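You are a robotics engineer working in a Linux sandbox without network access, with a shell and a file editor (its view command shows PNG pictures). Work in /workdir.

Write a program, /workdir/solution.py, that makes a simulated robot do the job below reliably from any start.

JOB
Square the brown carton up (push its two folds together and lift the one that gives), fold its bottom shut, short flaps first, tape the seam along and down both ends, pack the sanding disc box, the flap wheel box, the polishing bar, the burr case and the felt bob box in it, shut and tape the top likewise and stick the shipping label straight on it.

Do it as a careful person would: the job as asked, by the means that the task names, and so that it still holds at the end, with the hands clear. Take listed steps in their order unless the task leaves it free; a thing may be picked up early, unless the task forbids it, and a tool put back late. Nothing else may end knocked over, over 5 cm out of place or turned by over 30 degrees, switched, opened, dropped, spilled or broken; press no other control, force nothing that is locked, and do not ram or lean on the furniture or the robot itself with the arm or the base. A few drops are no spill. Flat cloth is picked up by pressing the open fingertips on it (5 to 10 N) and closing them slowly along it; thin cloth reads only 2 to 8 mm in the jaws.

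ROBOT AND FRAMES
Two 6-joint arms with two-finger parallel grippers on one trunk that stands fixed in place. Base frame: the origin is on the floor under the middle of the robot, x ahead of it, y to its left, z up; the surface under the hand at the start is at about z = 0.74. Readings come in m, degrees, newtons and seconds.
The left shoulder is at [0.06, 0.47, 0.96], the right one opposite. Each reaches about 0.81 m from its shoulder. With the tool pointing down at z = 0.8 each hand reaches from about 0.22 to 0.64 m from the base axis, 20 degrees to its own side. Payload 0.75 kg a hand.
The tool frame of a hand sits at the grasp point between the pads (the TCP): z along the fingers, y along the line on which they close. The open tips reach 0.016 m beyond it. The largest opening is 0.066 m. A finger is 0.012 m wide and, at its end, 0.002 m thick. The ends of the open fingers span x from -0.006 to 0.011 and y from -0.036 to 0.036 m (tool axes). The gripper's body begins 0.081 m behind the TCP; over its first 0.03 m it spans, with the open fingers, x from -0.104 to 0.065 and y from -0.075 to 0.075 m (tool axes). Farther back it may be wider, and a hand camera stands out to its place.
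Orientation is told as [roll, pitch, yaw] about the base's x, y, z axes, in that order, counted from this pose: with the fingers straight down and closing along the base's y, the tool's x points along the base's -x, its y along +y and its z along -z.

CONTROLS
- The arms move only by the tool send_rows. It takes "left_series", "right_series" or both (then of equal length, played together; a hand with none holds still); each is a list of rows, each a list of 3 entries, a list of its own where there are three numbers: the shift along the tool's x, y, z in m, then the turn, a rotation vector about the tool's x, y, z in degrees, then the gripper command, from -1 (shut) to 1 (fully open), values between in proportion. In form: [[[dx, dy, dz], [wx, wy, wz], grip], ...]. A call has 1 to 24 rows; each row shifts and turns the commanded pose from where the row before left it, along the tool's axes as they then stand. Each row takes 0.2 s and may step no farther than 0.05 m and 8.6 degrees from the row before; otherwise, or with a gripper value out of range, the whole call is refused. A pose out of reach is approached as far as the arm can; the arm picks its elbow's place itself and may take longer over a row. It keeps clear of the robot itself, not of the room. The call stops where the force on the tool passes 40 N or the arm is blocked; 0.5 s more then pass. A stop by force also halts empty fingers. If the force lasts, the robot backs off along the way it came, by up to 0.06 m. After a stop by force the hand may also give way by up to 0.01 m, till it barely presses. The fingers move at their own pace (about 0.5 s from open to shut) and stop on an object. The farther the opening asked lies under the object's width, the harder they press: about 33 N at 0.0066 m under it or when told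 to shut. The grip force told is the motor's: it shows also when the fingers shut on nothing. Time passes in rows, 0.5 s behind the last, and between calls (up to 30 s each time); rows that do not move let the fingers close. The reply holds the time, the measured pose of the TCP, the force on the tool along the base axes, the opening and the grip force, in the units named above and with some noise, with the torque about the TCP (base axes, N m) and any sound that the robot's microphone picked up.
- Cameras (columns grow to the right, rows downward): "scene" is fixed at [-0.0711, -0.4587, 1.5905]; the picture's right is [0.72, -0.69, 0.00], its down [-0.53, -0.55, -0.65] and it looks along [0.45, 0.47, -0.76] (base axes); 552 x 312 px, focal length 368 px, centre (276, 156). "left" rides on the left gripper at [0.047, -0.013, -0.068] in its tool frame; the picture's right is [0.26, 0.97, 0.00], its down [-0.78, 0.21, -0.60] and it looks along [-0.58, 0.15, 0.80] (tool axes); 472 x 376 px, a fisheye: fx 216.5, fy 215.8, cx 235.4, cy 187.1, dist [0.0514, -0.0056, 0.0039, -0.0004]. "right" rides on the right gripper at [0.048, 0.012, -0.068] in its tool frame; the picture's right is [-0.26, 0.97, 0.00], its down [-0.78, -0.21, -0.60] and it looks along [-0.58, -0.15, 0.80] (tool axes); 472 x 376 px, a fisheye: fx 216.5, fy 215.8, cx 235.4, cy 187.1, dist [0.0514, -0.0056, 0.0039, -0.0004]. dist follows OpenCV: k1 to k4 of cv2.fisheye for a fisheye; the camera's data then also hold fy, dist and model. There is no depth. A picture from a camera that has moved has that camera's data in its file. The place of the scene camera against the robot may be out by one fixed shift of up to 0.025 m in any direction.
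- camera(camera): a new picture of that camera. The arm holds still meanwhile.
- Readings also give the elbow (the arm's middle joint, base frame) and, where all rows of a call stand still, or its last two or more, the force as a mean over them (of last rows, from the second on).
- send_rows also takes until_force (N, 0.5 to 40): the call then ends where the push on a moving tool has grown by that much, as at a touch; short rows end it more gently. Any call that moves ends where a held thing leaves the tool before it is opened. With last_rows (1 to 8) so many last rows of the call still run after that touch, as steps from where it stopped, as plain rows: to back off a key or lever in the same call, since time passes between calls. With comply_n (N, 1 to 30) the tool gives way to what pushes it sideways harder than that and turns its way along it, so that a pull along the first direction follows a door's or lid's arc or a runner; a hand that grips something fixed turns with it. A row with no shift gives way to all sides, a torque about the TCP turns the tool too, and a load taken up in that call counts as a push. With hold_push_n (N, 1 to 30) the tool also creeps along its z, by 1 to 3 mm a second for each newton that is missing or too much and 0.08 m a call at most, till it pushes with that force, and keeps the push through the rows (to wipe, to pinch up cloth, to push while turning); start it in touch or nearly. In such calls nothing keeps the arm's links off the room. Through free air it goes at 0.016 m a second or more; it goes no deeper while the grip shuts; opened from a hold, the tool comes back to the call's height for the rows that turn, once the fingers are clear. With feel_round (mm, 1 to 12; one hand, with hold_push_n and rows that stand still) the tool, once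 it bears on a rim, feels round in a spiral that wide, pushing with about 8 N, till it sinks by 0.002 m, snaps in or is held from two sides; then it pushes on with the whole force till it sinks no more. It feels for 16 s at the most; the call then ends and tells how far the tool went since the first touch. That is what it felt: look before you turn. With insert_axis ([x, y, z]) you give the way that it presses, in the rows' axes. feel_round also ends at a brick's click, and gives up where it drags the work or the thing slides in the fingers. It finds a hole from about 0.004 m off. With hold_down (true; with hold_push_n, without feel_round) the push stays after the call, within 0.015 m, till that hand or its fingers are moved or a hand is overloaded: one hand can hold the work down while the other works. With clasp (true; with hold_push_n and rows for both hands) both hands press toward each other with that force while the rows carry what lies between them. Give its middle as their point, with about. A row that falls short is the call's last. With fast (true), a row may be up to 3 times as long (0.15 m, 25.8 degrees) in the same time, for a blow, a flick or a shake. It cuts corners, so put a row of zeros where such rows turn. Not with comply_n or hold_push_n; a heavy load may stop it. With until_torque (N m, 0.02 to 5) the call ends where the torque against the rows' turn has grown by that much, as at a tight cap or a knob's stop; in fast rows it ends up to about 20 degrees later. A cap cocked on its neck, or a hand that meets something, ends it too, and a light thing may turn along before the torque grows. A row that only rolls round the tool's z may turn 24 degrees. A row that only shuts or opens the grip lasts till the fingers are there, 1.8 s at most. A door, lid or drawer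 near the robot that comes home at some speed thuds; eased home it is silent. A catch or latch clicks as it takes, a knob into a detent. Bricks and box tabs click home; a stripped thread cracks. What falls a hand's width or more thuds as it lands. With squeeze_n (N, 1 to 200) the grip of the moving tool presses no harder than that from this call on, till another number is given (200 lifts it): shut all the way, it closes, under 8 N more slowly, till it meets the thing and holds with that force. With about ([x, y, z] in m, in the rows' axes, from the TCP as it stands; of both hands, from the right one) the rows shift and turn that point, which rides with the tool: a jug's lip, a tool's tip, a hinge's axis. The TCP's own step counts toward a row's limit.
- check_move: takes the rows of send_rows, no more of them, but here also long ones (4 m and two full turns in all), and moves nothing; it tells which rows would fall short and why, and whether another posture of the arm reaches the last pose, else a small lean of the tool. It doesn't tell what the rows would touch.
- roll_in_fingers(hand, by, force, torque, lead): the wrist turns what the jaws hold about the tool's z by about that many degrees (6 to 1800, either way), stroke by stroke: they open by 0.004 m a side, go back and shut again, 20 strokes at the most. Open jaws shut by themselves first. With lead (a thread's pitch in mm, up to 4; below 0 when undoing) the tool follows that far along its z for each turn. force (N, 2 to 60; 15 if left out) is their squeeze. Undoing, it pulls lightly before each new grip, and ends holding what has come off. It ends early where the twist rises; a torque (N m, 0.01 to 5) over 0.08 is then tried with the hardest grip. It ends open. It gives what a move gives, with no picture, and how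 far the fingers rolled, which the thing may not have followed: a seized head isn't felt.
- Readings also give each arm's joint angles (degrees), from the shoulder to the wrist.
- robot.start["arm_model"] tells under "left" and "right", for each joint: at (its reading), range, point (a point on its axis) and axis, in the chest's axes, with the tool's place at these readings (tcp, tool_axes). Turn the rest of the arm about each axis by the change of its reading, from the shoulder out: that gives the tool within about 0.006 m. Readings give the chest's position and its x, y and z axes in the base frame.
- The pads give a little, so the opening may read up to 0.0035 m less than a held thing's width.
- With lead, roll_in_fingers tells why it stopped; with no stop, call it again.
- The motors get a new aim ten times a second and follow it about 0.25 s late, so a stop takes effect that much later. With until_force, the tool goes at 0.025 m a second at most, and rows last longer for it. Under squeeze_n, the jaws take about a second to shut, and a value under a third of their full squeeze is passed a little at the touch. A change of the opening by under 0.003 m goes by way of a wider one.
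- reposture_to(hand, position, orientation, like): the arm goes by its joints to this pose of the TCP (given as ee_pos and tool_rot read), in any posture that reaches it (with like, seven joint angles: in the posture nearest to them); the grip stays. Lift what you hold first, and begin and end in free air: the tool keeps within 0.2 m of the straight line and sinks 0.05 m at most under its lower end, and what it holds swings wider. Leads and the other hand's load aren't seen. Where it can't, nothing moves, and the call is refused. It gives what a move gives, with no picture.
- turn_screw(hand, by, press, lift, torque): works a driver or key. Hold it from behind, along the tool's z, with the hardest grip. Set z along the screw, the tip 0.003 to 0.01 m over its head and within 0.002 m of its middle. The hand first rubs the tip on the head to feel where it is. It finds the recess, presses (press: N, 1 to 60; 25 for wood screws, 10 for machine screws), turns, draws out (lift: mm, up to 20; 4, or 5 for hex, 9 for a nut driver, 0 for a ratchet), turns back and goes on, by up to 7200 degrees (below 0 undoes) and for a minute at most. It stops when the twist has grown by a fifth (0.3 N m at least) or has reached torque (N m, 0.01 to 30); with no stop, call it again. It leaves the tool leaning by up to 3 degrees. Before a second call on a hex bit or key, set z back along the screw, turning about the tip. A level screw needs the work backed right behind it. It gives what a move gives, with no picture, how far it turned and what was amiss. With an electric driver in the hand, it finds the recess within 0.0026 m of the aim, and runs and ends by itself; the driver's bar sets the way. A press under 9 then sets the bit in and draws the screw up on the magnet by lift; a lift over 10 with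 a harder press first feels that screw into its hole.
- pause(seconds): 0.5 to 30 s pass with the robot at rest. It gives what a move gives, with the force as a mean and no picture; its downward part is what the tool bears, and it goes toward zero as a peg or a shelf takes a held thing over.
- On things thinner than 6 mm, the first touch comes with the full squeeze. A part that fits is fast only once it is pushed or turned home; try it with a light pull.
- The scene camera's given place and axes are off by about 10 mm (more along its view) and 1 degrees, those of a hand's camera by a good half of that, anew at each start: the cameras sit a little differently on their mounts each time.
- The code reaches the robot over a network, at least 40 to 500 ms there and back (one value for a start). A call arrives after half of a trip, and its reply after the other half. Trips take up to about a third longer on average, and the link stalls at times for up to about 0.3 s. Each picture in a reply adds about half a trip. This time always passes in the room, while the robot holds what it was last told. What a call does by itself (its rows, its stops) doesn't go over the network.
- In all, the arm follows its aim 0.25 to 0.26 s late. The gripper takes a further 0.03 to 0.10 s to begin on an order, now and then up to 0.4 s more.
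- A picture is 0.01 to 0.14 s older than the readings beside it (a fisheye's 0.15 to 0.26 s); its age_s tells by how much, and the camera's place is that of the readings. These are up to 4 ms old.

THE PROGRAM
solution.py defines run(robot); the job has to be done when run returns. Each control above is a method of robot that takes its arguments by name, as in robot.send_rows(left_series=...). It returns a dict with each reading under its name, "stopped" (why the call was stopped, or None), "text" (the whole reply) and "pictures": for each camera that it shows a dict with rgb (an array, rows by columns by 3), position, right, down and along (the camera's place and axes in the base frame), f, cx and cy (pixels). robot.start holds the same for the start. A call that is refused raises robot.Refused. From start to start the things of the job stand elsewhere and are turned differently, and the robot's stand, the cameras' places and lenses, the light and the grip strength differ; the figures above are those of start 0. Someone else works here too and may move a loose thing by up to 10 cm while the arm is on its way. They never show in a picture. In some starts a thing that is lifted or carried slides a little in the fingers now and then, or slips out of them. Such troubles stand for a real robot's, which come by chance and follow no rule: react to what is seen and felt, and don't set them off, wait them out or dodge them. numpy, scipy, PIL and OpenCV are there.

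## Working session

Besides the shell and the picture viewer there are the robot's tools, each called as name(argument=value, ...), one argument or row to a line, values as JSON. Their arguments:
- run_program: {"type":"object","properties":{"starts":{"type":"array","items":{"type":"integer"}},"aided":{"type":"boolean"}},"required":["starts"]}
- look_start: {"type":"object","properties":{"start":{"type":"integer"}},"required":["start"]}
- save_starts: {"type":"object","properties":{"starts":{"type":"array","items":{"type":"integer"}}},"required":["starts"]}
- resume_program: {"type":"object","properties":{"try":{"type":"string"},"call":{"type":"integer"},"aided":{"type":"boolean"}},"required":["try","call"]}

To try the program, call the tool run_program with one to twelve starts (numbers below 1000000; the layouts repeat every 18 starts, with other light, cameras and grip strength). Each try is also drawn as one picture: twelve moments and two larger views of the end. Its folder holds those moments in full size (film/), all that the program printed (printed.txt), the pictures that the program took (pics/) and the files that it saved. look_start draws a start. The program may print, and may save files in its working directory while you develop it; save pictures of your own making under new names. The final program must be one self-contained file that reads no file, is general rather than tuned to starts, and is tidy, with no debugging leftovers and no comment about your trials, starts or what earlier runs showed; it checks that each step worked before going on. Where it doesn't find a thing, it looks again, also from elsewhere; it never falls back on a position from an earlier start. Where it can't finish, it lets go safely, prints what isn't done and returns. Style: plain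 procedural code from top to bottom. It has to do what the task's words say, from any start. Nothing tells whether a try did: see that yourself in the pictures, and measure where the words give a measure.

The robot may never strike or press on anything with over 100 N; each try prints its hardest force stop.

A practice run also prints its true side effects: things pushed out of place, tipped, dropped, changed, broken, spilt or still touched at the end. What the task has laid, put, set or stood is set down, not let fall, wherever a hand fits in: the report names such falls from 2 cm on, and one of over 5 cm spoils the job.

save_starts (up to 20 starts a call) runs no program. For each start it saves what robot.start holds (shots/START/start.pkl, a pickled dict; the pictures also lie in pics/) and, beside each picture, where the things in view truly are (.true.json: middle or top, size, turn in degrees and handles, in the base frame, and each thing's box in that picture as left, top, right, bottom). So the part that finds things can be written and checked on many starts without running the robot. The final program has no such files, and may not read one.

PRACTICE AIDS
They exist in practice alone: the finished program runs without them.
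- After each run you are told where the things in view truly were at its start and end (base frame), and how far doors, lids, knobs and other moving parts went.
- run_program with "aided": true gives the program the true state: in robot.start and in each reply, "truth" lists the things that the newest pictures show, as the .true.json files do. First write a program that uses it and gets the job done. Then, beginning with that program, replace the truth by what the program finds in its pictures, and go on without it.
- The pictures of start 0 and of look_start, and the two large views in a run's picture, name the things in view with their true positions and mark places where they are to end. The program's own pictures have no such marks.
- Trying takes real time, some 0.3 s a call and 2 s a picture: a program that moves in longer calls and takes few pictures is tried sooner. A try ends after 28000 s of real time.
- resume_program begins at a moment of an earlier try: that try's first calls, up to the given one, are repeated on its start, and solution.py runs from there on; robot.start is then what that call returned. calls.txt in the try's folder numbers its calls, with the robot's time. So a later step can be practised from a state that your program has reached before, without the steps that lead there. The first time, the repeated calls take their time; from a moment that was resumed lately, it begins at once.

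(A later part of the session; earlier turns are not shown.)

```bash
cd /workdir && cat src/a_motion.py
```

```text
"""Makes up a flat carton, packs five things in it, tapes it shut and labels it.

Lengths are in metres and angles in degrees. A pose is a 4 x 4 matrix. The carton's own frame lies at its
middle: x along the seam, y across it, z out through the top.
"""
import math
from types import SimpleNamespace

import cv2
import numpy as np
from scipy import ndimage
from scipy.interpolate import interp1d
from scipy.optimize import differential_evolution
from scipy.spatial.transform import Rotation

S = SimpleNamespace()           # all that is known of the robot and the room during one run


class Trouble(Exception):
    """A step did not go as it should."""


# ---------------------------------------------------------------- geometry

EX, EY, UP = np.eye(3)
ZERO = np.zeros(3)
TABLE = 0.74


def vec(*values):
    return np.array(values, float)


def norm(v):
    return np.sqrt(np.sum(np.square(v), axis=-1))


def unit(v):
    return v / (norm(v)[..., None] + 1e-12)


def sin(angle):
    return np.sin(np.radians(angle))


def cos(angle):
    return np.cos(np.radians(angle))


def atan(y, x):
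    return np.degrees(np.arctan2(y, x))


def wrap(angle, period=360):
    return (angle + period / 2) % period - period / 2


def grid(xs, ys, zs):
    return np.array([(x, y, z) for x in xs for y in ys for z in zs], float)


def shifted(*offset):
    T = np.eye(4)
    T[:3, 3] = offset[0] if len(offset) == 1 else offset
    return T


def turned(axis, angle=1.0):
    T = np.eye(4)
    T[:3, :3] = cv2.Rodrigues(np.radians(axis * float(angle)))[0]
    return T


def spin(axis, angles):
    """Rotation matrices about the x, y or z axis (0, 1, 2) for an array of angles."""
    R = np.zeros(np.shape(angles) + (3, 3))
    i, j = (axis + 1) % 3, (axis + 2) % 3
    c, s = cos(angles), sin(angles)
    R[..., axis, axis], R[..., i, i], R[..., j, j], R[..., j, i], R[..., i, j] = 1, c, c, s, -s
    return R


def placed(x, y, yaw, z=TABLE):
    return shifted(x, y, z) @ turned(UP, yaw)


def pointing(azimuth, elevation, roll=0):
    """Tool axes for fingers that point along the azimuth and down by the elevation, unrolled with the camera below."""
    return turned(UP, azimuth) @ turned(EY, 90 + elevation) @ turned(UP, roll)


def inverse(T):
    return np.linalg.inv(T)


def apply(T, points):
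    return points @ T[:3, :3].T + T[:3, 3]


def rotation_of(T):
    return np.degrees(cv2.Rodrigues(T[:3, :3])[0].ravel())


def yaw_of(T):
    return atan(T[1, 0], T[0, 0])


def between(A, B, shares):
    """Poses at these shares of the straight way from A to B."""
    turn = rotation_of(A.T @ B)
    return [shifted((B[:3, 3] - A[:3, 3]) * t) @ A @ turned(turn, t) if t < 1 else B for t in shares]


def strides(poses, step, turn):
    """The number of steps that each leg of a run of poses needs."""
    A, B = np.asarray(poses[:-1]), np.asarray(poses[1:])
    angle = np.degrees(np.arccos(np.clip(((A * B)[:, :3, :3].sum((1, 2)) - 1) / 2, -1, 1)))
    return np.maximum(norm((B - A)[:, :3, 3]) / step, angle / turn)


def best_figures(cost, guess, lowest, highest, rounds):
    """Searches between the bounds for the figures with the least cost."""
    lowest, highest = vec(*lowest), vec(*highest)
    guess = np.clip(guess, lowest, highest)
    free = highest > lowest

    def full(shares):
        x = guess.copy()
        x[free] = lowest[free] + shares * (highest - lowest)[free]
        return x

    result = differential_evolution(lambda shares: cost(full(shares)), [(0, 1)] * free.sum(), maxiter=rounds, tol=0.002,
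                                    popsize=max(3, 24 // free.sum()), x0=(guess - lowest)[free] / (highest - lowest)[free],
                                    mutation=(0.4, 0.9), polish=False, seed=S.random)
    return full(result.x), result.fun


# ---------------------------------------------------------------- the arms

HANDS = ('left', 'right')
OTHER = {'left': 'right', 'right': 'left'}
SIDE = {'left': -1, 'right': 1}
SHOULDER = {'left': vec(0.06, 0.47, 0.96), 'right': vec(0.06, -0.47, 0.96)}
JOINT_SIGN = {'left': vec(-1, 1, 1, -1, 1, -1), 'right': np.ones(6)}
UPPER_ARM, FOREARM, HAND_LENGTH, ELBOW_KINK = 0.3059, 0.3, 0.1997, 11.23
LOWEST = vec(-120, -60, 22, -168, -100, -168)
HIGHEST = vec(120, 66, 165, 168, 108, 168)
EASE = vec(10, 5, 12, 10, 10, 10)               # a joint this far from its limit is at ease
STRAIGHT = 9                                    # a wrist that is bent less than this cannot follow a line
STIFFNESS = vec(160, 140, 180, 45, 100, 15)     # N m per radian that a joint lies off its aim
OPEN = 0.066
TIP = 0.016


def links(Q, base):
    """Elbow, wrist and tool axes for joint angles Q."""
    waist = spin(2, Q[..., 0])
    fore = waist @ spin(1, Q[..., 1] + Q[..., 2])
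    elbow = base + UPPER_ARM * (waist @ spin(1, Q[..., 1] + ELBOW_KINK))[..., 2]
    return elbow, elbow + FOREARM * fore[..., 2], fore @ spin(2, Q[..., 3]) @ spin(1, Q[..., 4]) @ spin(2, Q[..., 5])


def tool_pose(Q, base):
    _, wrist, R = links(Q, base)
    T = np.zeros(Q.shape[:-1] + (4, 4))
    T[..., :3, :3], T[..., :3, 3], T[..., 3, 3] = R, wrist + HAND_LENGTH * R[..., 2], 1
    return T


def joints_for(hand, T, wrist_side=1):
    """Joint angles for tool poses, with the wrist bent to that side. Out of reach, the elbow falls below its range."""
    T = np.asarray(T)
    wrist = T[..., :3, 3] - HAND_LENGTH * T[..., :3, 2] - S.base[hand]
    reach = norm(wrist)
    bend = np.degrees(np.arccos(np.clip((reach ** 2 - UPPER_ARM ** 2 - FOREARM ** 2) / (2 * UPPER_ARM * FOREARM), -1, 1)))
    waist = atan(wrist[..., 1], wrist[..., 0])
    lift = atan(norm(wrist[..., :2]), wrist[..., 2]) - atan(FOREARM * sin(bend), UPPER_ARM + FOREARM * cos(bend))
    M = np.swapaxes(spin(2, waist) @ spin(1, lift + bend), -1, -2) @ T[..., :3, :3]
    short = 1000 * np.maximum(0, reach - UPPER_ARM - FOREARM)
    N = M * wrist_side
    return np.stack([waist, lift - ELBOW_KINK, bend + ELBOW_KINK - short, atan(N[..., 1, 2], N[..., 0, 2]),
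                     wrist_side * atan(norm(M[..., :2, 2]), M[..., 2, 2]), atan(N[..., 2, 1], -N[..., 2, 0])], -1)


def joint_margins(Q):
    """How far a run of postures keeps from the limits, from a straight wrist and from jumps; 1 is ample."""
    return np.r_[np.minimum(Q - LOWEST, HIGHEST - Q).min(0) / EASE, (np.abs(Q[:, 4]).min() - STRAIGHT) / 10,
                 max(-1, (80 - np.abs(np.diff(Q, axis=0)).max(initial=0)) / 25)]


def tightness(margins):
    """Next to nothing for margins of 1 and more, UNFIT and more for any below 0."""
    return np.where(margins > 0, np.exp(-2 * np.abs(margins)), UNFIT * (1 - margins)).sum(-1)


def postures(hand, poses):
    """The easier of the two runs of postures that give these tool poses."""
    Q = joints_for(hand, poses)
    flipped = np.column_stack([Q[:, :3], wrap(Q[:, 3:] * [1, -1, 1] + [180, 0, 180])])
    return min(Q, flipped, key=lambda run: tightness(joint_margins(run)) + np.abs(run[0] - S.q[hand]).max() / 1000)


def jacobian(q, point):
    """Row i: how a point given in the tool's frame moves per radian of joint i."""
    elbow, wrist, R = links(q, ZERO)
    across = vec(-sin(q[0]), cos(q[0]), 0)
    axes = [UP, across, across, unit(wrist - elbow), R @ vec(sin(q[5]), cos(q[5]), 0), R[:, 2]]
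    return np.cross(axes, wrist + R @ (point + HAND_LENGTH * UP) - [ZERO, ZERO, elbow, wrist, wrist, wrist])


def bearing(hand, point):
    return atan(point[1] - SHOULDER[hand][1], point[0] - SHOULDER[hand][0])


def readings(hand):
    return np.delete(S.last[hand + '_joint angles'], 2) * JOINT_SIGN[hand]


def measured_joints(hand):
    return readings(hand) + S.errors[hand][:6]


def measured(hand):
    return tool_pose(measured_joints(hand), S.base[hand])


def meant(hand):
    return tool_pose(S.q[hand], S.base[hand])


def trailing(hand, q):
    """How far the joints stay behind their aims, from friction and the arm's weight."""
    _, wrist, R = links(q, ZERO)
    reach = (wrist + 0.1 * R[:, 2]) @ vec(cos(q[0]), sin(q[0]), 0)
    friction = vec(0.16, 0.37 + 1.7 * reach, 0.43, 0.15, 0.2, 0.1)
    return S.way[hand] * friction + vec(0, -0.25 - 2.4 * reach, -0.35, 0, 0, 0) + S.bias[hand]


def aim_for(hand, q, push):
    """The joint aims that hold the arm at q while it bears its load and pushes with that force."""
    load = S.load[hand]
    torque = jacobian(q, load.tip) @ push + jacobian(q, load.centre) @ UP * load.weight
    return q - S.errors[hand][:6] + trailing(hand, q) + np.degrees(torque / STIFFNESS)


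def take_readings_as_aims():
    for hand in HANDS:
        S.aim[hand], S.q[hand] = readings(hand), measured_joints(hand)
        S.way[hand], S.push[hand] = np.zeros(6), ZERO


def reposture(hand, q):
    """In free air: goes to a posture close by. This also sets the commanded pose, from which the rows count."""
    aim = aim_for(hand, q, ZERO)
    T = tool_pose(aim, SHOULDER[hand])
    angles = Rotation.from_matrix((T @ turned(EY, 180))[:3, :3]).as_euler('xyz', degrees=True)
    try:
        S.last = S.robot.reposture_to(hand=hand, position=T[:3, 3].tolist(), orientation=angles.tolist(),
                                      like=np.insert(aim * JOINT_SIGN[hand], 2, 0).tolist())
    except S.robot.Refused:
        return False
    S.aim[hand], S.q[hand] = aim, q
    if S.last['stopped'] or np.abs(readings(hand) - aim).max() > 15:
        take_readings_as_aims()
        return False
    return True


def play(rows, leeway=1.0, **options):
    """Runs the hands' equally long lists of (joint angles, push, opening), as long as the hands keep within the leeway."""
    aims = {hand: [np.r_[S.aim[hand], S.q[hand], S.opening[hand]]] for hand in rows}
    for moment in zip(*rows.values()):
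        legs = {}
        for hand, (q, push, opening) in zip(rows, moment):
            S.way[hand], S.push[hand] = np.clip(S.way[hand] + (q - aims[hand][-1][6:12]) / 0.15, -1, 1), push
            legs[hand] = np.array([np.r_[aims[hand][-1][:12], opening], np.r_[aim_for(hand, q, push), q, opening]])
        count = int(max(strides(tool_pose(leg[:, :6], ZERO), 0.047, 8.2)[0] for leg in legs.values())) + 2
        for hand in rows:
            aims[hand] += list(np.linspace(*legs[hand], count)[1:])
    for first in range(0, len(next(iter(aims.values()))) - 1, 24):
        series = {}
        for hand in rows:
            part = np.array(aims[hand][first:first + 25])
            poses = tool_pose(part[:, :6], ZERO)
            series[hand + '_series'] = [[D[:3, 3].tolist(), rotation_of(D).tolist(), float(min(1, 2 * opening / OPEN - 1))]
                                        for D, opening in zip(inverse(poses[:-1]) @ poses[1:], part[1:, 12])]
            S.aim[hand], S.q[hand], S.opening[hand] = part[-1, :6], part[-1, 6:12], part[-1, 12]
        S.last = S.robot.send_rows(**series, **options)
        S.heard += str(S.last.get('heard') or '')
        if S.last['stopped'] or 'out of reach' in S.last['text']:
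            take_readings_as_aims()
            raise Trouble('an arm was stopped on its way')
        if max(norm(lag_of(hand)) for hand in rows) > leeway:
            raise Trouble('a hand has not met what it should')


def lag_of(hand):
    return (measured(hand) - meant(hand))[:3, 3]


def stay(hands, rows=1, **options):
    play({hand: [(S.q[hand], S.push[hand], S.opening[hand])] * rows for hand in hands}, **options)


def set_jaws(hand, opening, **options):
    S.opening[hand] = opening
    stay([hand], 3, **options)
    return S.last[hand + '_grip_width']


def wait(seconds):
    S.last = S.robot.pause(seconds=seconds)


def learn_lag(hands, gain=0.4):
    """In free air: takes what the joints still lack into their later aims."""
    for hand in hands:
        S.bias[hand] = S.bias[hand] + gain * np.clip(S.q[hand] - measured_joints(hand), -1, 1)


# ---------------------------------------------------------------- scripts
# A script is a list of beats. In a beat, hands go straight to an act each: a pose, an opening and a push.

def act(pose, opening=0.0, push=ZERO):
    return SimpleNamespace(pose=pose, opening=opening, push=push)


def touch(point, axes, opening=0.0, push=ZERO, x=0.0025, y=0.0):
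    """The act that has the spot (x, y) of the fingers' ends at the point."""
    return act(shifted(point) @ axes @ shifted(-x, -y, -TIP), opening, push)


def beat(step=0.03, rows=1, **acts):
    """The hands go no farther than step in a row of 0.2 s, and take at least so many rows."""
    return SimpleNamespace(step=step, rows=rows, acts=acts)


def both(act_of, *figures, step=0.03, rows=1):
    return beat(step, rows, **{hand: act_of(SIDE[hand], *figures) for hand in HANDS})


def set_at(T, script):
    return [beat(b.step, b.rows, **{hand: act(T @ a.pose, a.opening, T[:3, :3] @ a.push) for hand, a in b.acts.items()})
            for b in script]


def trace(script, rough=True):
    """For each hand of the first beat: its poses, pushes and openings, row by row or in rough steps."""
    now = script[0].acts
    rows = {hand: [(a.pose, a.push, a.opening)] for hand, a in now.items()}
    for b in script[1:]:
        then = {**now, **b.acts}
        step, turn, count = (0.06, 25, 1) if rough else (b.step, 7.5, b.rows)
        count = max(count, *(math.ceil(strides([now[hand].pose, a.pose], step, turn)[0] - 0.01) for hand, a in b.acts.items()))
        shares = np.arange(1, count + 1) / count
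        for hand, a in now.items():
            rows[hand] += [(T, a.push + (then[hand].push - a.push) * t, then[hand].opening)
                           for T, t in zip(between(a.pose, then[hand].pose, shares), shares)]
        now = then
    return {hand: [np.array(column) for column in zip(*rows[hand])] for hand in rows}


def perform(script, leeway=0.024):
    """Plays a script on from where the hands are."""
    start = beat(**{hand: act(meant(hand), S.opening[hand], S.push[hand]) for b in script for hand in b.acts})
    rows = {}
    for hand, (poses, pushes, openings) in trace([start] + script, rough=False).items():
        Q = joints_for(hand, poses, np.sign(S.q[hand][4]))
        if np.abs(np.diff(Q, axis=0)).max() > 60 or (Q[1:] < LOWEST - 6).any() or (Q[1:] > HIGHEST + 4).any():
            raise Trouble('the %s arm cannot go straight to where it is needed' % hand)
        rows[hand] = list(zip(Q, pushes, openings))[1:]
    play(rows, leeway)


def go_to_start(script):
    """Brings the hands round all obstacles to the first beat, in postures that suit the whole script."""
    for hand, a in script[0].acts.items():
        S.opening[hand] = a.opening
    travel({hand: postures(hand, poses)[0] for hand, (poses, _, _) in trace(script).items()})


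def go_open(poses):
    go_to_start([beat(**{hand: act(T, OPEN) for hand, T in poses.items()})])


def rest(*hands):
    go_open({hand: REST[hand] for hand in hands})


def carry_out(script, later=()):
    """Plays a script that later beats may follow. Its second beat is still in free air, and serves to correct the aims."""
    go_to_start([*script, *later])
    perform(script[1:2])
    learn_lag(script[1].acts, 0.7)
    if script[2:]:
        perform(script[2:])


# ---------------------------------------------------------------- keeping clear

FINGERS = np.vstack([grid(xs, [-y, y], [z]) for xs, y, z in (([-4, 8], 2, 16), ([-12, 12], 10, -4), ([-20, 0, 17], 17, -22),
                                                             ([-26, 0, 22], 23, -38), ([-32, 0, 27], 29, -55))]) / 1000
HAND_BODY = np.vstack([grid([-35, 15], [-75, -38, 0, 38, 75], [-77, -105]), grid([-104, -70], [-21, 21], [-83, -128]),
                       grid([60], [-28, 28], [-68, -90])]) / 1000
WRIST = grid([0], [0], [-0.135, -0.165])
ARM_RADIUS = 0.04
ROBOT_PARTS = [(shifted(0, 0, 0.6), vec(0.19, 0.7, 0.238)),
               (shifted(0.05, 0.47, 0.9), vec(0.09, 0.08, 0.1)), (shifted(0.05, -0.47, 0.9), vec(0.09, 0.08, 0.1))]
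SWEEP = vec(1, 1, 0.8, 0.4, 0.4, 0.25)          # roughly how far a degree of each joint moves the hand
UNFIT = 10                                      # the strain from which on a plan cannot be carried out
REST = {hand: shifted(0.32, -0.45 * SIDE[hand], 1.0) @ pointing(0, 90) for hand in HANDS}


def load_of(points=np.zeros((0, 3)), weight=0.0, centre=ZERO, tip=TIP * UP):
    """What a hand carries, in the tool's frame. Pushes act at the tip."""
    return SimpleNamespace(points=points, weight=weight, centre=centre, tip=tip)


def body(hand, Q, opening, load):
    """Points on the fingers, the hand and its load, and balls along the arm, with their radii."""
    elbow, wrist, R = links(Q, S.base[hand])
    tool = np.vstack([FINGERS, HAND_BODY, load.points, WRIST]) + HAND_LENGTH * UP
    kink = S.base[hand] + 0.3 * (spin(2, Q[:, 0]) @ spin(1, Q[:, 1]))[..., 2]
    arm = wrist[:, None] + (elbow - wrist)[:, None] * np.arange(7)[:, None] / 6
    centres = np.concatenate([wrist[:, None] + tool @ R.transpose(0, 2, 1), arm, kink[:, None]], axis=1)
    centres[:, :len(FINGERS)] += np.sign(FINGERS[:, 1:2]) * (R[:, :, 1].T * opening / 2).T[:, None]
    return centres, np.repeat([0, ARM_RADIUS], [len(tool) - 2, 10])


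def gaps(centres, radii, blocks):
    """For each set of balls and each block (pose, half sizes): the gap between them, or a lower bound if it is wide."""
    points, out = centres.reshape(-1, 3).T.copy(), np.full((len(centres), len(blocks)), 0.04)
    low, high = points.min(1) - 0.08, points.max(1) + 0.08
    for k, (T, half) in enumerate(blocks):
        if (np.abs(np.clip(T[:3, 3], low, high) - T[:3, 3]) <= np.abs(T[:3, :3]) @ half).all():
            d = np.abs(T[:3, :3].T @ (points - T[:3, 3:])) - half[:, None]
            distance = np.sqrt(np.square(np.maximum(d, 0)).sum(0)) + np.minimum(d.max(0), 0)
            out[:, k] = (distance.reshape(len(centres), -1) - radii).min(1)
    return out


def gap_between(left, right):
    (a, ra), (b, rb) = left, right
    squares = (a * a).sum(2)[:, :, None] + (b * b).sum(2)[:, None] - 2 * a @ b.transpose(0, 2, 1)
    return (np.sqrt(np.abs(squares)) - ra[:, None] - rb).min((1, 2)) - 0.01


def blocks_but(*names):
    return ROBOT_PARTS + [block for name, blocks in S.blocks.items() if name not in names for block in blocks]


def strain(traces, blocks, T=np.eye(4), loads=None):
    """How near a traced script, set at T, comes to the joints' limits, the blocks, the table and the other arm."""
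    margins, bodies = [], []
    for hand, (poses, _, openings) in traces.items():
        Q = postures(hand, T @ poses)
        bodies.append(body(hand, Q, openings, (loads or {}).get(hand, load_of())))
        lowest = bodies[-1][0][:, len(FINGERS):len(FINGERS) + len(HAND_BODY), 2].min()
        margins += [*joint_margins(Q), (lowest - TABLE - 0.003) / 0.006, *((gaps(*bodies[-1], blocks).min(0) - 0.002) / 0.012)]
    if len(bodies) == 2:
        margins.append(gap_between(*bodies).min() / 0.012)
    return tightness(np.array(margins))


def way_round(start, goal):
    """Postures of both arms to pass on the way from start to goal, so that they touch nothing."""
    blocks = blocks_but() + [(np.eye(4), vec(2, 2, TABLE))]

    def lack(way):
        Q = np.concatenate([np.linspace(a, b, 4 + int(np.abs((b - a) * SWEEP).max() / 2.5)) for a, b in zip(way, way[1:])])
        bodies = [body(hand, Q[:, i], S.opening[hand], S.load[hand]) for i, hand in enumerate(HANDS)]
        room = np.column_stack([gaps(*bodies[0], blocks), gaps(*bodies[1], blocks), gap_between(*bodies) - 0.015])
        gone = np.r_[0, np.abs(np.diff(Q, axis=0) * SWEEP).max((1, 2)).cumsum()][:, None] * 0.001
        return (np.minimum(0.025, np.minimum(room[0] + gone, room[-1] + gone[-1] - gone) - 0.005) - room).max()

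    moving = (start != goal).any(1)[:, None]
    best = lack([start, goal]), [start, goal]
    for k in range(500):
        if best[0] <= 0:
            break
        if k > 100 and k % 2 and len(best[1]) > 2:
            middle = [q + S.random.normal(size=q.shape) * 4 / SWEEP * moving for q in best[1][1:-1]]
        else:
            shares = [S.random.uniform(*span, (2, 1)) for span in ([(0, 1)] if k % 3 else [(0, 0.4), (0.6, 1)])]
            middle = [start + (goal - start) * t + moving * min(1.6, 0.3 + k / 60)
                      * (S.random.normal(size=start.shape) * [12, 10, 14, 10, 12, 10] - [0, 20, 0, 0, 0, 0]) for t in shares]
        way = [start] + [np.where(moving, np.clip(q, LOWEST + 8, HIGHEST - 3), q) for q in middle] + [goal]
        best = min(best, (lack(way), way), key=lambda tried: tried[0])
    if best[0] > 0.02:
        raise Trouble('there is no free way for the arms')
    return best[1]


def travel(goals):
    """Takes arms through free air to a posture each, easing off at the start and the end."""
    goals = {hand: q for hand, q in goals.items() if np.abs(q - S.q[hand]).max() > 0.3}
    if not goals:
        return stay(HANDS, 2)
    start = np.array([S.q[hand] for hand in HANDS])
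    way, times = np.array(way_round(start, np.array([goals.get(hand, S.q[hand]) for hand in HANDS]))), [0]
    for a, b in zip(way, way[1:]):
        poses = tool_pose(np.linspace(a, b, 11), ZERO)
        rows = max(np.abs(b - a).max() / 12, *(10 * strides(poses[:, i], 0.044, 7.6).max() for i in (0, 1)))
        times.append(times[-1] + 0.01 + rows * (1 + max(S.load[hand].weight for hand in goals) / 8))
    pace = np.r_[0, np.convolve(np.ones(math.ceil(times[-1])), [1, 2, 2, 1, 0]).cumsum()]
    path = interp1d(np.divide(times, times[-1]), way, axis=0)(pace / pace[-1])
    sides = np.where(path[..., 4] < 0, -1, 1)
    path[1:-2, :, 4] = (sides * np.maximum(np.abs(path[..., 4]), 7))[1:-2]
    for part in np.split(path, np.flatnonzero(np.diff(sides, axis=0).any(1)) + 1):
        for i, hand in enumerate(HANDS):
            if part[0, i, 4] * S.q[hand][4] < 0 and not reposture(hand, part[0, i]):
                raise Trouble('the %s wrist does not bend the other way' % hand)
        play({hand: [(q, ZERO, S.opening[hand]) for q in part[:, i]] for i, hand in enumerate(HANDS) if hand in goals})
    learn_lag(goals)


def wall_at(y):
    return shifted(0, y + 1, 0), vec(2, 1, 3)


def begin(robot):
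    S.robot, S.last, S.heard, S.random = robot, robot.start, '', np.random.default_rng(0)
    S.base = dict(SHOULDER)
    S.q, S.aim, S.way, S.push, S.mount, S.lens, S.gain, S.fingers, S.pose = ({} for _ in range(9))
    S.errors = {hand: np.zeros(15) for hand in HANDS}
    S.bias = {hand: np.zeros(6) for hand in HANDS}
    S.opening = {hand: OPEN for hand in HANDS}
    S.load = {hand: load_of() for hand in HANDS}
    S.blocks = {'unseen': [(shifted(0, 0, TABLE), vec(2, 2, 0.09)), (shifted(1, 0, TABLE), vec(0.4, 2, 0.28))],
                'wall': [wall_at(0.58)]}
    take_readings_as_aims()
```

```bash
cd /workdir && cat src/b_vision.py
```

```text
# ---------------------------------------------------------------- seeing

DARK, BENCH, GREY, WHITE, CARD, ORANGE, YELLOW, RED, GREEN, BLUE, HIDDEN = range(11)
CORNERS = grid([-1, 1], [-1, 1], [-1, 1])
EDGES = np.array([(a, b) for a in CORNERS for b in CORNERS if (b >= a).all() and (b - a).sum() == 2])


def tints(rgb):
    """How much warmer and how much greener than grey the pixels are."""
    r, g, b = np.moveaxis(np.log(rgb + 6), -1, 0)
    return r - b, g - (r + b) / 2


def camera_pose(picture):
    u, _, vt = np.linalg.svd(np.column_stack([picture['right'], picture['down'], picture['along']]))
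    T = shifted(picture['position'])
    T[:3, :3] = u @ vt
    return T


def bent(angle, lens):
    return angle * np.polyval(np.r_[lens['dist'][::-1], 1], angle ** 2)


def set_up_camera(hand):
    """The camera's mount, and a white balance that gives the blue bench a standard colour."""
    start = S.robot.start
    picture, model = start['pictures'][hand], start['arm_model'][hand]
    tool = shifted(np.add(model['tcp'], start['chest position']))
    tool[:3, :3] = np.transpose(model['tool_axes'])
    mount = inverse(tool) @ camera_pose(picture)
    S.mount[hand] = shifted(mount[:3, 3]) @ turned(rotation_of(mount))
    S.lens[hand] = {key: picture[key] for key in ('f', 'fy', 'cx', 'cy', 'dist')}


def balance(rgb):
    warm, green = tints(rgb)
    bench = (warm < -0.12) & (warm > -0.55) & (np.abs(green) < 0.07) & (rgb[..., 2] > 60)
    if not bench.any():
        return np.ones(3)
    bench &= np.abs(warm - np.percentile(warm[bench], 30)) < 0.06
    return vec(100, 118, 140) / np.median(rgb[bench], axis=0)


def eye(hand, q, errors):
    """The true pose of a hand's camera at these joint readings."""
    tool = tool_pose(q + errors[:6], SHOULDER[hand] + errors[6:9])
    return tool @ shifted(errors[9:12]) @ S.mount[hand] @ turned(errors[12:15])


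def take_view(hand):
    picture = S.robot.camera(camera=hand)['pictures'][hand]
    rgb = cv2.GaussianBlur(picture['rgb'].astype(np.float32), (0, 0), 0.8)
    if hand not in S.gain:
        S.gain[hand] = balance(rgb).astype(np.float32)
    rgb *= S.gain[hand]
    (warm, green), bright = tints(rgb), rgb.max(-1)
    kind = np.select([bright < 28, green < -0.22, (green > 0.33) & (warm > 0.8), green > 0.3, warm < -0.68, warm > 0.85,
                      warm > 0.28, bright < 75, warm < -0.19, rgb.min(-1) > 150],
                     [DARK, RED, YELLOW, GREEN, BLUE, ORANGE, CARD, DARK, BENCH, WHITE], GREY).astype(np.uint8)
    for printed in (BLUE, WHITE):
        kind[cv2.morphologyEx((kind == printed).astype(np.uint8), cv2.MORPH_CLOSE, np.ones((9, 9))) > 0] = printed
    kind[S.fingers.get(hand, False)] = HIDDEN
    q = joints_for(hand, shifted(S.base[hand] - SHOULDER[hand]) @ camera_pose(picture) @ inverse(S.mount[hand]),
                   np.sign(S.q[hand][4]))
    return SimpleNamespace(hand=hand, rgb=rgb, kind=kind, q=q, pose=eye(hand, q, S.errors[hand]))


def project(view, points):
    lens = S.lens[view.hand]
    p = (points - view.pose[:3, 3]) @ view.pose[:3, :3]
    aside = norm(p[..., :2]) + 1e-12
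    scale = bent(np.minimum(np.arctan2(aside, p[..., 2]), 1.8), lens) / aside
    return p[..., :2] * scale[..., None] * [lens['f'], lens['fy']] + [lens['cx'], lens['cy']]


def rays(view, pixels):
    lens = S.lens[view.hand]
    p = (pixels - vec(lens['cx'], lens['cy'])) / [lens['f'], lens['fy']]
    angles = np.linspace(0, 1.8, 300)
    angle = np.interp(norm(p), bent(angles, lens), angles)[..., None]
    return np.concatenate([unit(p) * np.sin(angle), np.cos(angle)], -1) @ view.pose[:3, :3].T


def on_level(view, pixels, z):
    """Where the rays of these pixels come down to height z."""
    d = rays(view, pixels)
    return view.pose[:3, 3] + d * ((z - view.pose[2, 3]) / np.minimum(d[..., 2:], -1e-3))


def sample(image, pixels, order=0):
    return ndimage.map_coordinates(image, [pixels[..., 1], pixels[..., 0]], order=order, cval=HIDDEN)


def depths(blocks, origin, directions):
    """How far each ray runs before it meets one of the blocks."""
    out = np.full(len(directions), np.inf)
    for T, half in blocks:
        slope = 1 / (T[:3, :3].T @ directions.T + 1e-12)
        middle, span = ((T[:3, 3] - origin) @ T[:3, :3])[:, None] * slope, half[:, None] * np.abs(slope)
        enter, leave = (middle - span).max(0), (middle + span).min(0)
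        out = np.where((enter < leave) & (enter > 0), np.minimum(out, enter), out)
    return out


def points_on(blocks, which, local):
    T = np.array([T for T, _ in blocks])[which]
    return np.einsum('nij,nj->ni', T[:, :3, :3], local) + T[:, :3, 3]


def silhouette(blocks, view, pitch):
    """Points on the outline of the blocks as the view sees it: their block, place on it, pixel and outward normal."""
    which, local, ahead = [], [], []
    for k, (_, half) in enumerate(blocks):
        for a, b in EDGES * half:
            count = round(norm(b - a) / pitch)
            which += [k] * count
            local.append(a + (b - a) * (np.arange(count)[:, None] + 0.5) / max(count, 1))
            ahead.append(local[-1] + unit(b - a) * 0.001)
    which, local, origin = np.array(which), np.vstack(local), view.pose[:3, 3]
    points, ahead = points_on(blocks, which, local), points_on(blocks, which, np.vstack(ahead))
    aside = unit(np.cross(ahead - points, points - origin))
    free = [np.isinf(depths(blocks, origin, points + aside * d - origin)) for d in (1e-5, 0.005, -1e-5, -0.005)]
    side = 1.0 * (free[0] & free[1]) - (free[2] & free[3])
    keep = side != 0
    pixels = project(view, points[keep])
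    normals = unit(project(view, ahead[keep]) - pixels)[:, ::-1] * [1, -1]
    outward = project(view, (points + aside * side[:, None] * 0.001)[keep]) - pixels
    return which[keep], local[keep], pixels, normals * np.sign((normals * outward).sum(1))[:, None]


def match_edges(thing, blocks, view, reach):
    """Pairs points of the outline with the nearest place where the thing's colours give way to the background."""
    which, local, pixels, normals = silhouette(blocks, view, thing.pitch)
    offsets = np.arange(-reach - 3, reach + 3.01, 0.25)
    across = pixels[:, None] + normals[:, None] * offsets[:, None]
    kind = sample(view.kind, across)
    inside, outside = np.isin(kind, thing.colours), np.isin(kind, thing.ground)
    rgb = np.stack([sample(view.rgb[..., c], across, 1) for c in range(3)], -1)
    rgb -= thing.shading * rgb.mean(-1, keepdims=True)
    strength = norm(rgb[:, 15:-9] - rgb[:, 9:-15]) * inside[:, 2:-22] * outside[:, 24:]
    offsets = offsets[12:-12]
    peak = offsets[(strength / (1 + (offsets / (reach + 3)) ** 2)).argmax(1)]
    weights = strength ** 4 * (np.abs(offsets - peak[:, None]) <= 1.5)
    found = strength.max(1) > 5
    offset = (weights @ offsets)[found] / weights.sum(1)[found]
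    return SimpleNamespace(view=view, which=which[found], local=local[found], normals=normals[found],
                           pixels=pixels[found] + normals[found] * offset[:, None])


def edge_errors(blocks, matches):
    return np.concatenate([((project(m.view, points_on(blocks, m.which, m.local)) - m.pixels) * m.normals).sum(1) for m in matches])


def improve(errors, x, guess, spread, tolerance):
    """A few steps of robust least squares from x, which is believed to lie within spread of guess."""
    free = np.flatnonzero(spread)
    now = errors(x)
    J = np.column_stack([(errors(x + 0.001 * spread[i] * np.eye(len(x))[i]) - now) / 0.001 for i in free])
    step = np.zeros(len(free))
    for _ in range(6):
        weights = 0.3 / (1 + ((now + J @ step) / tolerance) ** 2) / max(1, tolerance) ** 2
        step = -np.linalg.solve(J.T * weights @ J + np.eye(len(free)), J.T @ (weights * now) + (x - guess)[free] / spread[free])
    x = x.copy()
    x[free] += step * spread[free]
    return x


def fit_edges(thing, shape, x, guess, spread, views, reaches=(10, 6, 3, 2)):
    """The figures x for which the outline of the blocks shape(x) lies best on the edges in the views."""
    for reach in reaches:
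        matches = [match_edges(thing, shape(x), view, reach) for view in views]
        x = improve(lambda y: edge_errors(shape(y), matches), x, guess, spread, reach / 3)
    return x


def evidence(thing, view, centre, radius, count=1200):
    """Rays of a view that pass near centre, each with +1 where it shows the thing and -1 where the background."""
    towards = centre - view.pose[:3, 3]
    step = max(1, int(400 * min(1.0, radius / norm(towards)) / math.sqrt(count)))
    kind = view.kind[::step, ::step]
    votes = 1.0 * np.isin(kind, thing.colours) - np.isin(kind, thing.ground)
    directions = rays(view, np.argwhere(votes)[:, ::-1] * step)
    near = (norm(np.cross(directions, towards)) < radius) & (directions @ towards > 0)
    return view.pose[:3, 3], directions[near], votes[votes != 0][near]


def support(blocks, proofs):
    return sum(votes[np.isfinite(depths(blocks, origin, directions))].sum() for origin, directions, votes in proofs)


def agreement(thing, blocks, views):
    """The share of the outline that the views bear out, of what they show of it, and that length in metres."""
    good = bad = 0
    for view in views:
        _, _, pixels, normals = silhouette(blocks, view, thing.pitch)
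        inner, outer = sample(view.kind, pixels - 3 * normals), sample(view.kind, pixels + 3.5 * normals)
        good += (np.isin(inner, thing.colours) & np.isin(outer, thing.ground)).sum()
        bad += (np.isin(inner, thing.ground) | np.isin(outer, thing.colours)).sum()
    return good / max(1, good + bad), good * thing.pitch


# ---------------------------------------------------------------- the things

def block(centre, size, yaw=0):
    """A block from its centre and size in millimetres."""
    return shifted(vec(*centre) / 1000) @ turned(UP, yaw), vec(*size) / 2000


def moved(T, blocks):
    return [(T @ pose, half) for pose, half in blocks]


def corners_of(blocks):
    return np.vstack([apply(T, CORNERS * half) for T, half in blocks])


def thing(name, colours, ground, shape=(), level=0.0, hull=(), turns=180, pitch=0.005, shading=0.85):
    """Shape is what shows in its colours, hull what the hands must keep clear of, level its origin's height."""
    return SimpleNamespace(name=name, colours=colours, ground=ground, shape=shape, level=TABLE + level, hull=hull or shape,
                           turns=turns, pitch=pitch, shading=shading)


def item(name, colours, size, slot, ground=(BENCH, CARD), shading=0.85):
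    it = thing(name, colours, ground, [block(ZERO, size)], size[2] / 2000, shading=shading)
    it.size, it.slot = vec(*size) / 1000, vec(*slot) / 1000
    return it


ITEMS = [item('sanding disc box', [RED], (56, 56, 38), (75, 36)),
         item('flap wheel box', [YELLOW], (90, 46, 36), (-55, -40)),
         item('polishing bar', [GREEN], (100, 36, 26), (50, -42)),
         item('burr case', [BLUE], (80, 45, 22), (-1, 37)),
         item('felt bob box', [WHITE, GREY], (54, 44, 34), (-76, 38), shading=0.6)]
LABEL = thing('label', [WHITE], [DARK, BENCH, GREY], [block(ZERO, (90, 60, 0.2))], 0.075,
              [block((38, 0, -38), (118, 120, 75))], shading=0)
GUN = thing('tape gun', [RED, ORANGE], [BENCH, GREY, WHITE],
            [block(ZERO, (104, 20.7, 48), a) for a in np.arange(0, 180, 22.5)] + [block((-124.5, -27, -2), (127, 19.4, 31))], 0.03,
            [block(ZERO, (106, 60, 60), a) for a in (30, 90, 150)]
            + [block((60, -35, 0), (116, 76, 60)), block((-120, -27, -7), (142, 20, 46))], turns=360)
CARTON = thing('carton', [CARD], [BENCH, GREY, WHITE], pitch=0.008)
HALF_LENGTH, HALF_WIDTH, BOARD = 0.11, 0.075, 0.0035
LONG_HINGE, SHORT_HINGE, LONG_FLAP, SHORT_FLAP = 0.0485, 0.044, 0.0753, 0.0772
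LID = LONG_HINGE + BOARD

# The carton's figures: x, y, yaw, how far it is out of square, the angles of its upper and lower flaps,
# and its roll: 90 when it lies with the upper flaps toward the robot.
SHEAR, UPPER, SHORT, LONG, LOWER, ROLL = 3, slice(4, 8), slice(4, 6), slice(6, 8), slice(8, 12), 12


def wall_frames(shear):
    """For the walls at +x, -x, +y and -y: a frame on the middle of the inner face, with y pointing out of the carton."""
    end = shifted(HALF_LENGTH, 0, 0) @ turned(UP, -90 - shear)
    side = shifted(HALF_WIDTH * sin(shear), HALF_WIDTH * cos(shear), 0)
    return [end, turned(UP, 180) @ end, side, turned(UP, 180) @ side]


def level_frame(box):
    """An upright frame at the carton's middle."""
    standing = LID if box[LOWER].mean() > 45 else LONG_HINGE + LONG_FLAP
    return placed(*box[:3], TABLE + (BOARD + HALF_WIDTH * cos(box[SHEAR]) if box[ROLL] else standing))


def carton_blocks(box):
    """Walls and flaps. The flaps' angles count inward from straight, in the order of the walls."""
    pose, blocks = level_frame(box) @ turned(EX, box[ROLL]), []
    for k, wall in enumerate(wall_frames(box[SHEAR])):
        half, hinge, length = (HALF_WIDTH, SHORT_HINGE, SHORT_FLAP) if k < 2 else (HALF_LENGTH, LONG_HINGE, LONG_FLAP)
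        blocks.append((pose @ wall @ shifted(0, BOARD / 2, 0), vec(half, BOARD / 2, hinge)))
        for end, angle in ((1, box[UPPER][k]), (-1, box[LOWER][k])):
            flap = pose @ wall @ shifted(0, 0, end * hinge) @ turned(EX, end * angle) @ shifted(0, BOARD / 2, end * length / 2)
            blocks.append((flap, vec(half - 0.003, BOARD / 2, length / 2)))
    return blocks


def carton_hull(box):
    T = level_frame(box)
    points = apply(inverse(T), corners_of(carton_blocks(box)))
    return T @ shifted((points.max(0) + points.min(0)) / 2), (points.max(0) - points.min(0)) / 2


def changed(box, part, values):
    box = box.copy()
    box[part] = values
    return box


FLAT = vec(0, 0, 0, 88, *np.zeros(8), 90)
FLAT_BLOCKS = carton_blocks(FLAT)


def flat_carton(x):
    return moved(placed(x[0], x[1], x[2], 0), FLAT_BLOCKS)


def flat_slab(x):
    return [(placed(x[0], x[1], x[2], TABLE + 0.007), vec(0.185, 0.123, 0.004))]
```

```bash
cd /workdir && cat src/c_survey.py
```

```text
# ---------------------------------------------------------------- calibration

ERROR_SPREAD = np.r_[1.5, 0.5, 0.5, 3, 3, 3, [0.005] * 3, [0.007] * 3, [0.5] * 3]    # joints, stand, camera mount


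def spot_flat_carton(views):
    proofs = [evidence(CARTON, view, vec(0.42, 0.03, TABLE), 0.4) for view in views]
    x, cost = best_figures(lambda y: -support(flat_slab(y), proofs), vec(0.4, 0.03, -90),
                           vec(0.22, -0.2, -150), vec(0.62, 0.25, -30), 30)
    if cost > -100:
        raise Trouble('the flat carton is not in sight')
    return x


def varied_postures(hand, target, count):
    """Postures, as unlike each other as can be, in which the hand's camera sees the target."""
    Q = S.random.uniform(LOWEST + 8, HIGHEST - 5, (150000, 6))
    Q[:, 0] = (50 + Q[:, 0] * 0.3) * SIDE[hand]
    T = tool_pose(Q, S.base[hand])
    lens = T[:, :3, 3] + T[:, :3, :3] @ S.mount[hand][:3, 3]
    d = np.einsum('nij,ni->nj', T[:, :3, :3], target - lens)
    ahead, aside = atan(-d[:, 0], d[:, 2]), atan(d[:, 1], norm(d[:, ::2])) + 5 * SIDE[hand]
    Q = Q[(np.abs(norm(d) - 0.32) < 0.1) & (ahead > 0) & (ahead < 45) & (np.abs(aside) < np.where(ahead > 30, 10, 25))
          & (lens[:, 2] > TABLE + 0.55 * norm(d)) & (np.abs(Q[:, 4]) > 15)]
    Q = Q[gaps(*body(hand, Q, OPEN, load_of()), blocks_but()).min(1) > 0.035]
    chosen = [S.q[hand]]
    for _ in range(count):
        chosen.append(Q[np.min([norm((Q - q) * [2, 2, 1, 1, 1, 0.6]) for q in chosen], axis=0).argmax()])
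    for k in range(1, count):
        chosen[k:] = sorted(chosen[k:], key=lambda q: np.abs(q - chosen[k - 1]).max())
    return chosen[1:]


def outline_in(view, flat):
    """The flat carton's outline in a view whose own pose is only roughly known."""
    def shape(x):
        return moved(shifted(x[0], x[1], TABLE + x[3]) @ turned(vec(x[4], x[5], 0)) @ placed(0, 0, x[2], -TABLE), FLAT_BLOCKS)

    proofs = [evidence(CARTON, view, vec(flat[0], flat[1], TABLE), 0.3)]
    x, _ = best_figures(lambda y: -support(flat_slab(y), proofs), flat, flat - [0.06, 0.06, 14], flat + [0.06, 0.06, 14], 12)
    x = np.r_[x, ZERO]
    blocks = shape(fit_edges(CARTON, shape, x, x, vec(0.03, 0.03, 6, 0.02, 4, 4), [view], (16, 10, 6, 3, 2, 2)))
    return match_edges(CARTON, blocks, view, 2) if agreement(CARTON, blocks, [view])[0] > 0.8 else None


def fit_arm_errors(views, flat):
    """Finds the arms' errors for which all views put the flat carton in one place."""
    matches = [match for match in (outline_in(view, flat) for view in views) if match]

    def errors(x):
        for view in views:
            view.pose = eye(view.hand, view.q, x[4:19] if view.hand == 'left' else x[19:])
        return edge_errors(flat_carton(x), matches) + x[3]

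    x = guess = np.r_[flat, np.zeros(31)]
    for tolerance in (8, 2, 0.6, 0.6):
        x = improve(errors, x, guess, np.r_[0.05, 0.05, 10, 0.3, ERROR_SPREAD, ERROR_SPREAD], tolerance)
    if (np.abs(errors(x)) < 1.5).mean() < 0.88 or len(matches) < 0.7 * len(views):
        raise Trouble('the views of the flat carton do not agree')
    for hand, found in zip(HANDS, (x[4:19], x[19:])):
        S.q[hand] = S.q[hand] + (found - S.errors[hand])[:6]
        S.errors[hand], S.base[hand] = found, SHOULDER[hand] + found[6:9]
    return x[:3]


def calibrate():
    """Looks at the flat carton in many postures, to learn how the joints misread and how the cameras sit."""
    views = []
    for y in (0.2, 0.45):
        go_open({hand: shifted(0.34, -y * SIDE[hand], 1.0) @ pointing(0, 90) for hand in HANDS})
        views += [take_view(hand) for hand in HANDS]
    flat = spot_flat_carton(views[:2])
    for hand in HANDS:
        rest(OTHER[hand])
        for q in varied_postures(hand, vec(flat[0], flat[1], TABLE), 11):
            travel({hand: q})
            views.append(take_view(hand))
    believe(changed(FLAT, slice(3), fit_arm_errors(views, flat)))
    return views


# ---------------------------------------------------------------- finding things

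def viewpoint(target, azimuth, elevation, distance):
    """The tool pose in which the hand's camera sees the target from there, just clear of the fingers."""
    return shifted(target) @ pointing(azimuth, elevation) @ shifted(0, 0, -distance) @ turned(EY, 14) @ shifted(-0.047, 0, 0.068)


def look(target, hands, elevation, distance, turn=0):
    """Views of the target from about the side of each hand's shoulder, turned round it by that much."""
    goals = {hand: meant(hand) for hand in HANDS if hand not in hands}
    for hand in hands:
        tried = []
        for a, e, d in grid([-30, -15, 0, 15, 30], [-15, 0, 15], [0, 0.06]):
            goals[hand] = viewpoint(target, bearing(hand, target) + turn + a, elevation + e, distance + d)
            traces = trace([beat(**{name: act(T, OPEN) for name, T in goals.items()})])
            tried.append((strain(traces, blocks_but(), loads=S.load) + 0.02 * norm([a / 20, e / 15, d / 0.06]), goals[hand]))
        goals[hand] = min(tried, key=lambda t: t[0])[1]
    go_open({hand: goals[hand] for hand in hands})
    return [take_view(hand) for hand in hands]


def patches(it, view):
    """Places on the bench where the view shows the thing's colours at about its size."""
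    mask = cv2.morphologyEx(np.isin(view.kind, it.colours).astype(np.uint8), cv2.MORPH_CLOSE, np.ones((3, 3)))
    _, _, stats, pixels = cv2.connectedComponentsWithStats(cv2.morphologyEx(mask, cv2.MORPH_OPEN, np.ones((5, 5))))
    places = on_level(view, pixels[1:], it.level)
    areas = stats[1:, 4] * (norm(places - view.pose[:3, 3]) / S.lens[view.hand]['f']) ** 2
    return places[(areas > 0.0008) & (areas < 0.02) & (np.abs(places[:, 0] - 0.5) < 0.33) & (np.abs(places[:, 1] - 0.03) < 0.66)]


def refine(it, x, views):
    """The thing's pose near x, y and yaw, and a score that is 0 where the views do not bear it out."""
    def shape(y):
        return moved(placed(*y, it.level), it.shape)

    x = fit_edges(it, shape, x, x, vec(0.006, 0.006, 5), views, (7, 4, 3, 2))
    share, length = agreement(it, shape(x), views)
    return placed(*x, it.level), length * share ** 6 if share > 0.75 and length > 0.08 else 0


def locate(it, views):
    """The pose in which the thing's shape fits the views, or None."""
    taken = blocks_but(it.name, 'carton', 'unseen', 'wall')
    seen = [(place, view) for view in views for place in patches(it, view) if gaps(place[None], 0, taken).min() > 0.005]
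    fits = [(None, 0)]
    while seen and len(fits) < 6:
        group = max(([(p, view) for p, view in seen if norm(p - place) < 0.04] for place, _ in seen), key=len)
        place = np.median([p for p, _ in group], axis=0)
        seen = [(p, view) for p, view in seen if norm(p - place) >= 0.04]
        near = sorted((view for _, view in group), key=lambda view: norm(view.pose[:3, 3] - place))[:5]
        proofs = [evidence(it, view, place, norm(corners_of(it.shape)).max() + 0.03) for view in near]
        x, span = np.r_[place[:2], 0], vec(0.035, 0.035, it.turns / 2)
        x, _ = best_figures(lambda y: -support(moved(placed(*y, it.level), it.shape), proofs), x, x - span, x + span, 20)
        fits.append(refine(it, x, near))
    return max(fits, key=lambda fit: fit[1])[0]


def note_place(it, pose):
    S.pose[it.name], S.blocks[it.name] = pose, moved(pose, it.hull)


def search_for(it):
    """Looks all over the bench."""
    for x, y, _ in grid([0.36, 0.56], [-0.42, 0.45, 0.2, -0.2], [0]):
        hand = 'left' if y > 0 else 'right'
        rest(OTHER[hand])
        pose = locate(it, look(vec(x, y, TABLE), [hand], 65, 0.32))
        if pose is not None:
            return note_place(it, pose)
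    raise Trouble('the %s is not to be found' % it.name)


def review(views):
    """Notes loose things that the views show to have been moved, and tells whether there are any."""
    changes = 0
    for it in ITEMS + [GUN]:
        pose = locate(it, views) if it.name in S.blocks and it.name not in S.packed else None
        if pose is not None and 0.015 < norm((pose - S.pose[it.name])[:3, 3]) < 0.13:
            note_place(it, pose)
            changes += 1
    return changes > 0


def find(it, hand):
    """Takes a close look at a thing where it was last seen, and searches for it if it is gone."""
    for turn in (0, 25, -25, 0, 25):
        place = S.pose[it.name][:3, 3]
        target = apply(S.pose[it.name], -0.04 * EX) if it is GUN else place
        pose = locate(it, look(target, [hand], 70, 0.3 if it is GUN else 0.22, turn))
        if pose is not None:
            note_place(it, pose)
            if norm(pose[:3, 3] - place) < 0.03:
                return pose
        elif turn > 0:
            search_for(it)
    raise Trouble('the %s is not to be made out' % it.name)


def map_bench(views):
    """Finds the bench's near edge, the wall at its left end and the foot of the leaflet that stands at the back."""
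    def votes(xs, ys):
        kinds = np.array([sample(view.kind, project(view, grid(xs, ys, [TABLE]))) for view in views]).reshape(-1, len(xs), len(ys))
        return (kinds == BENCH).sum(0), np.isin(kinds, [GREY, WHITE]).sum(0)

    ys = np.arange(0.57, 0.8, 0.005)
    bench, pale = votes(np.arange(0.33, 0.7, 0.02), ys)
    S.blocks['wall'] = [wall_at(ys[np.argmax((bench - 2 * pale).sum(0).cumsum())] - 0.003)]
    xs, ys = np.arange(0.12, 0.95, 0.005), np.arange(-0.35, 0.45, 0.02)
    bench, pale = votes(xs, ys)
    S.edge = xs[np.argmax((bench > pale + 1).mean(1) > 0.15)]
    covered = ndimage.binary_opening((pale > 8 * bench) & (xs > S.edge + 0.2)[:, None], np.ones((20, 10)))
    feet = vec(*[(xs[column.argmax()], y) for column, y in zip(covered.T, ys) if column.any()])
    if len(feet):
        slope = np.median(feet[6:, 0] - feet[:-6, 0]) / 0.12
        foot = placed(*np.median(feet, axis=0), -atan(slope, 1))
        S.blocks['leaflet'] = [(foot @ turned(EY, 26) @ shifted(0.05, 0, 0.15), vec(0.06, 0.23 + abs(np.ptp(feet[:, 1]) / 2 - 0.2), 0.16))]


def mask_fingers(hand, views):
    """What is dark in most of a camera's views is its own open fingers."""
    views = [view for view in views if view.hand == hand]
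    S.fingers[hand] = ndimage.binary_dilation(np.mean([view.kind == DARK for view in views], axis=0) > 0.7, iterations=4)
    for view in views:
        view.kind[S.fingers[hand]] = HIDDEN


def survey():
    """Calibrates both arms and finds everything on the bench."""
    for hand in HANDS:
        set_up_camera(hand)
        reposture(hand, S.q[hand])
    views = insist(calibrate)
    for hand in HANDS:
        mask_fingers(hand, views)
    map_bench(views)
    for it in [GUN, LABEL] + ITEMS:
        pose = locate(it, views)
        if pose is None:
            search_for(it)
        else:
            note_place(it, pose)
    del S.blocks['unseen']


def believe(*boxes):
    """The carton stands in one of these ways, most likely in the first."""
    S.boxes, S.box, S.blocks['carton'] = boxes, boxes[0], [carton_hull(box) for box in boxes]


def work(script, outcome, later=()):
    """Carries out a script that should leave the carton like outcome."""
    try:
        carry_out(script, later)
    finally:
        believe(outcome, S.box)


def fit_carton(guess, views, proofs):
    """The carton's figures near the guess that suit the views best, and how well they do."""
    def lack(box):
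        return 0.05 * np.abs(box - guess)[SHEAR:].sum() - support(carton_blocks(box), proofs)

    x, taped = guess, guess[LOWER].mean() > 45
    span = vec(0.11, 0.11, 30, 45 if guess[ROLL] and not taped else 12, *np.zeros(9))
    for share in (1, 0.2):
        x, _ = best_figures(lack, x, x - share * span, np.minimum(x + share * span, changed(x + 99, SHEAR, 88.5)), 12)
        for k in () if guess[ROLL] else (6, 7, 4, 5):
            x = min((changed(x, k, angle) for angle in [guess[k], *range(-60, 91, 6)]), key=lack)
    flaps = 0.1 if x[SHEAR] > 80 else 1
    spread = vec(0.01, 0.01, 4, 4 * flaps, *[6 * flaps] * 4, *[0 if taped else 2 * flaps] * 4, 0)
    x = fit_edges(CARTON, carton_blocks, x, x, spread, views, (8, 5, 3, 2))
    return x, -lack(x)


def see_carton():
    """Finds out how the carton stands now."""
    for turn, elevation in ((0, 42), (25, 55), (-25, 55)):
        centre = level_frame(S.box)[:3, 3]
        views = S.views = look(centre, HANDS, elevation, 0.34, turn)
        review(views)
        proofs = [evidence(CARTON, view, centre, 0.3, 4000) for view in views]
        box, _ = max((fit_carton(guess, views, proofs) for guess in S.boxes), key=lambda fit: fit[1])
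        share, length = agreement(CARTON, carton_blocks(box), views)
        if share > 0.85 and length > 0.4:
            return believe(box)
        if share > 0.5:
            believe(box, *S.boxes)
    raise Trouble('the carton is not to be made out')


# ---------------------------------------------------------------- trying again

def back_off():
    """Takes the hands off whatever they touch."""
    for hand in HANDS:
        for rise in (0.07, 0.03):
            T = shifted(0, 0, rise) @ meant(hand) @ shifted(0, 0, -0.03)
            try:
                perform([beat(0.006, **{hand: act(between(meant(hand), T, [0.2])[0], S.opening[hand])}),
                         beat(0.015, **{hand: act(T, S.opening[hand])})])
                break
            except Trouble:
                continue
        reposture(hand, S.q[hand])


def insist(action, *arguments, tries=3):
    for left in reversed(range(tries)):
        try:
            return action(*arguments)
        except Trouble:
            back_off()
            if not left:
                raise


def work_until(done, action, *arguments, tries=3):
    """Works on the carton and looks at it, until it is as it should be."""
    for _ in range(tries):
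        try:
            action(*arguments)
        except Trouble:
            back_off()
        see_carton()
        if done():
            return
    raise Trouble('the carton does not take the shape that it should')
```

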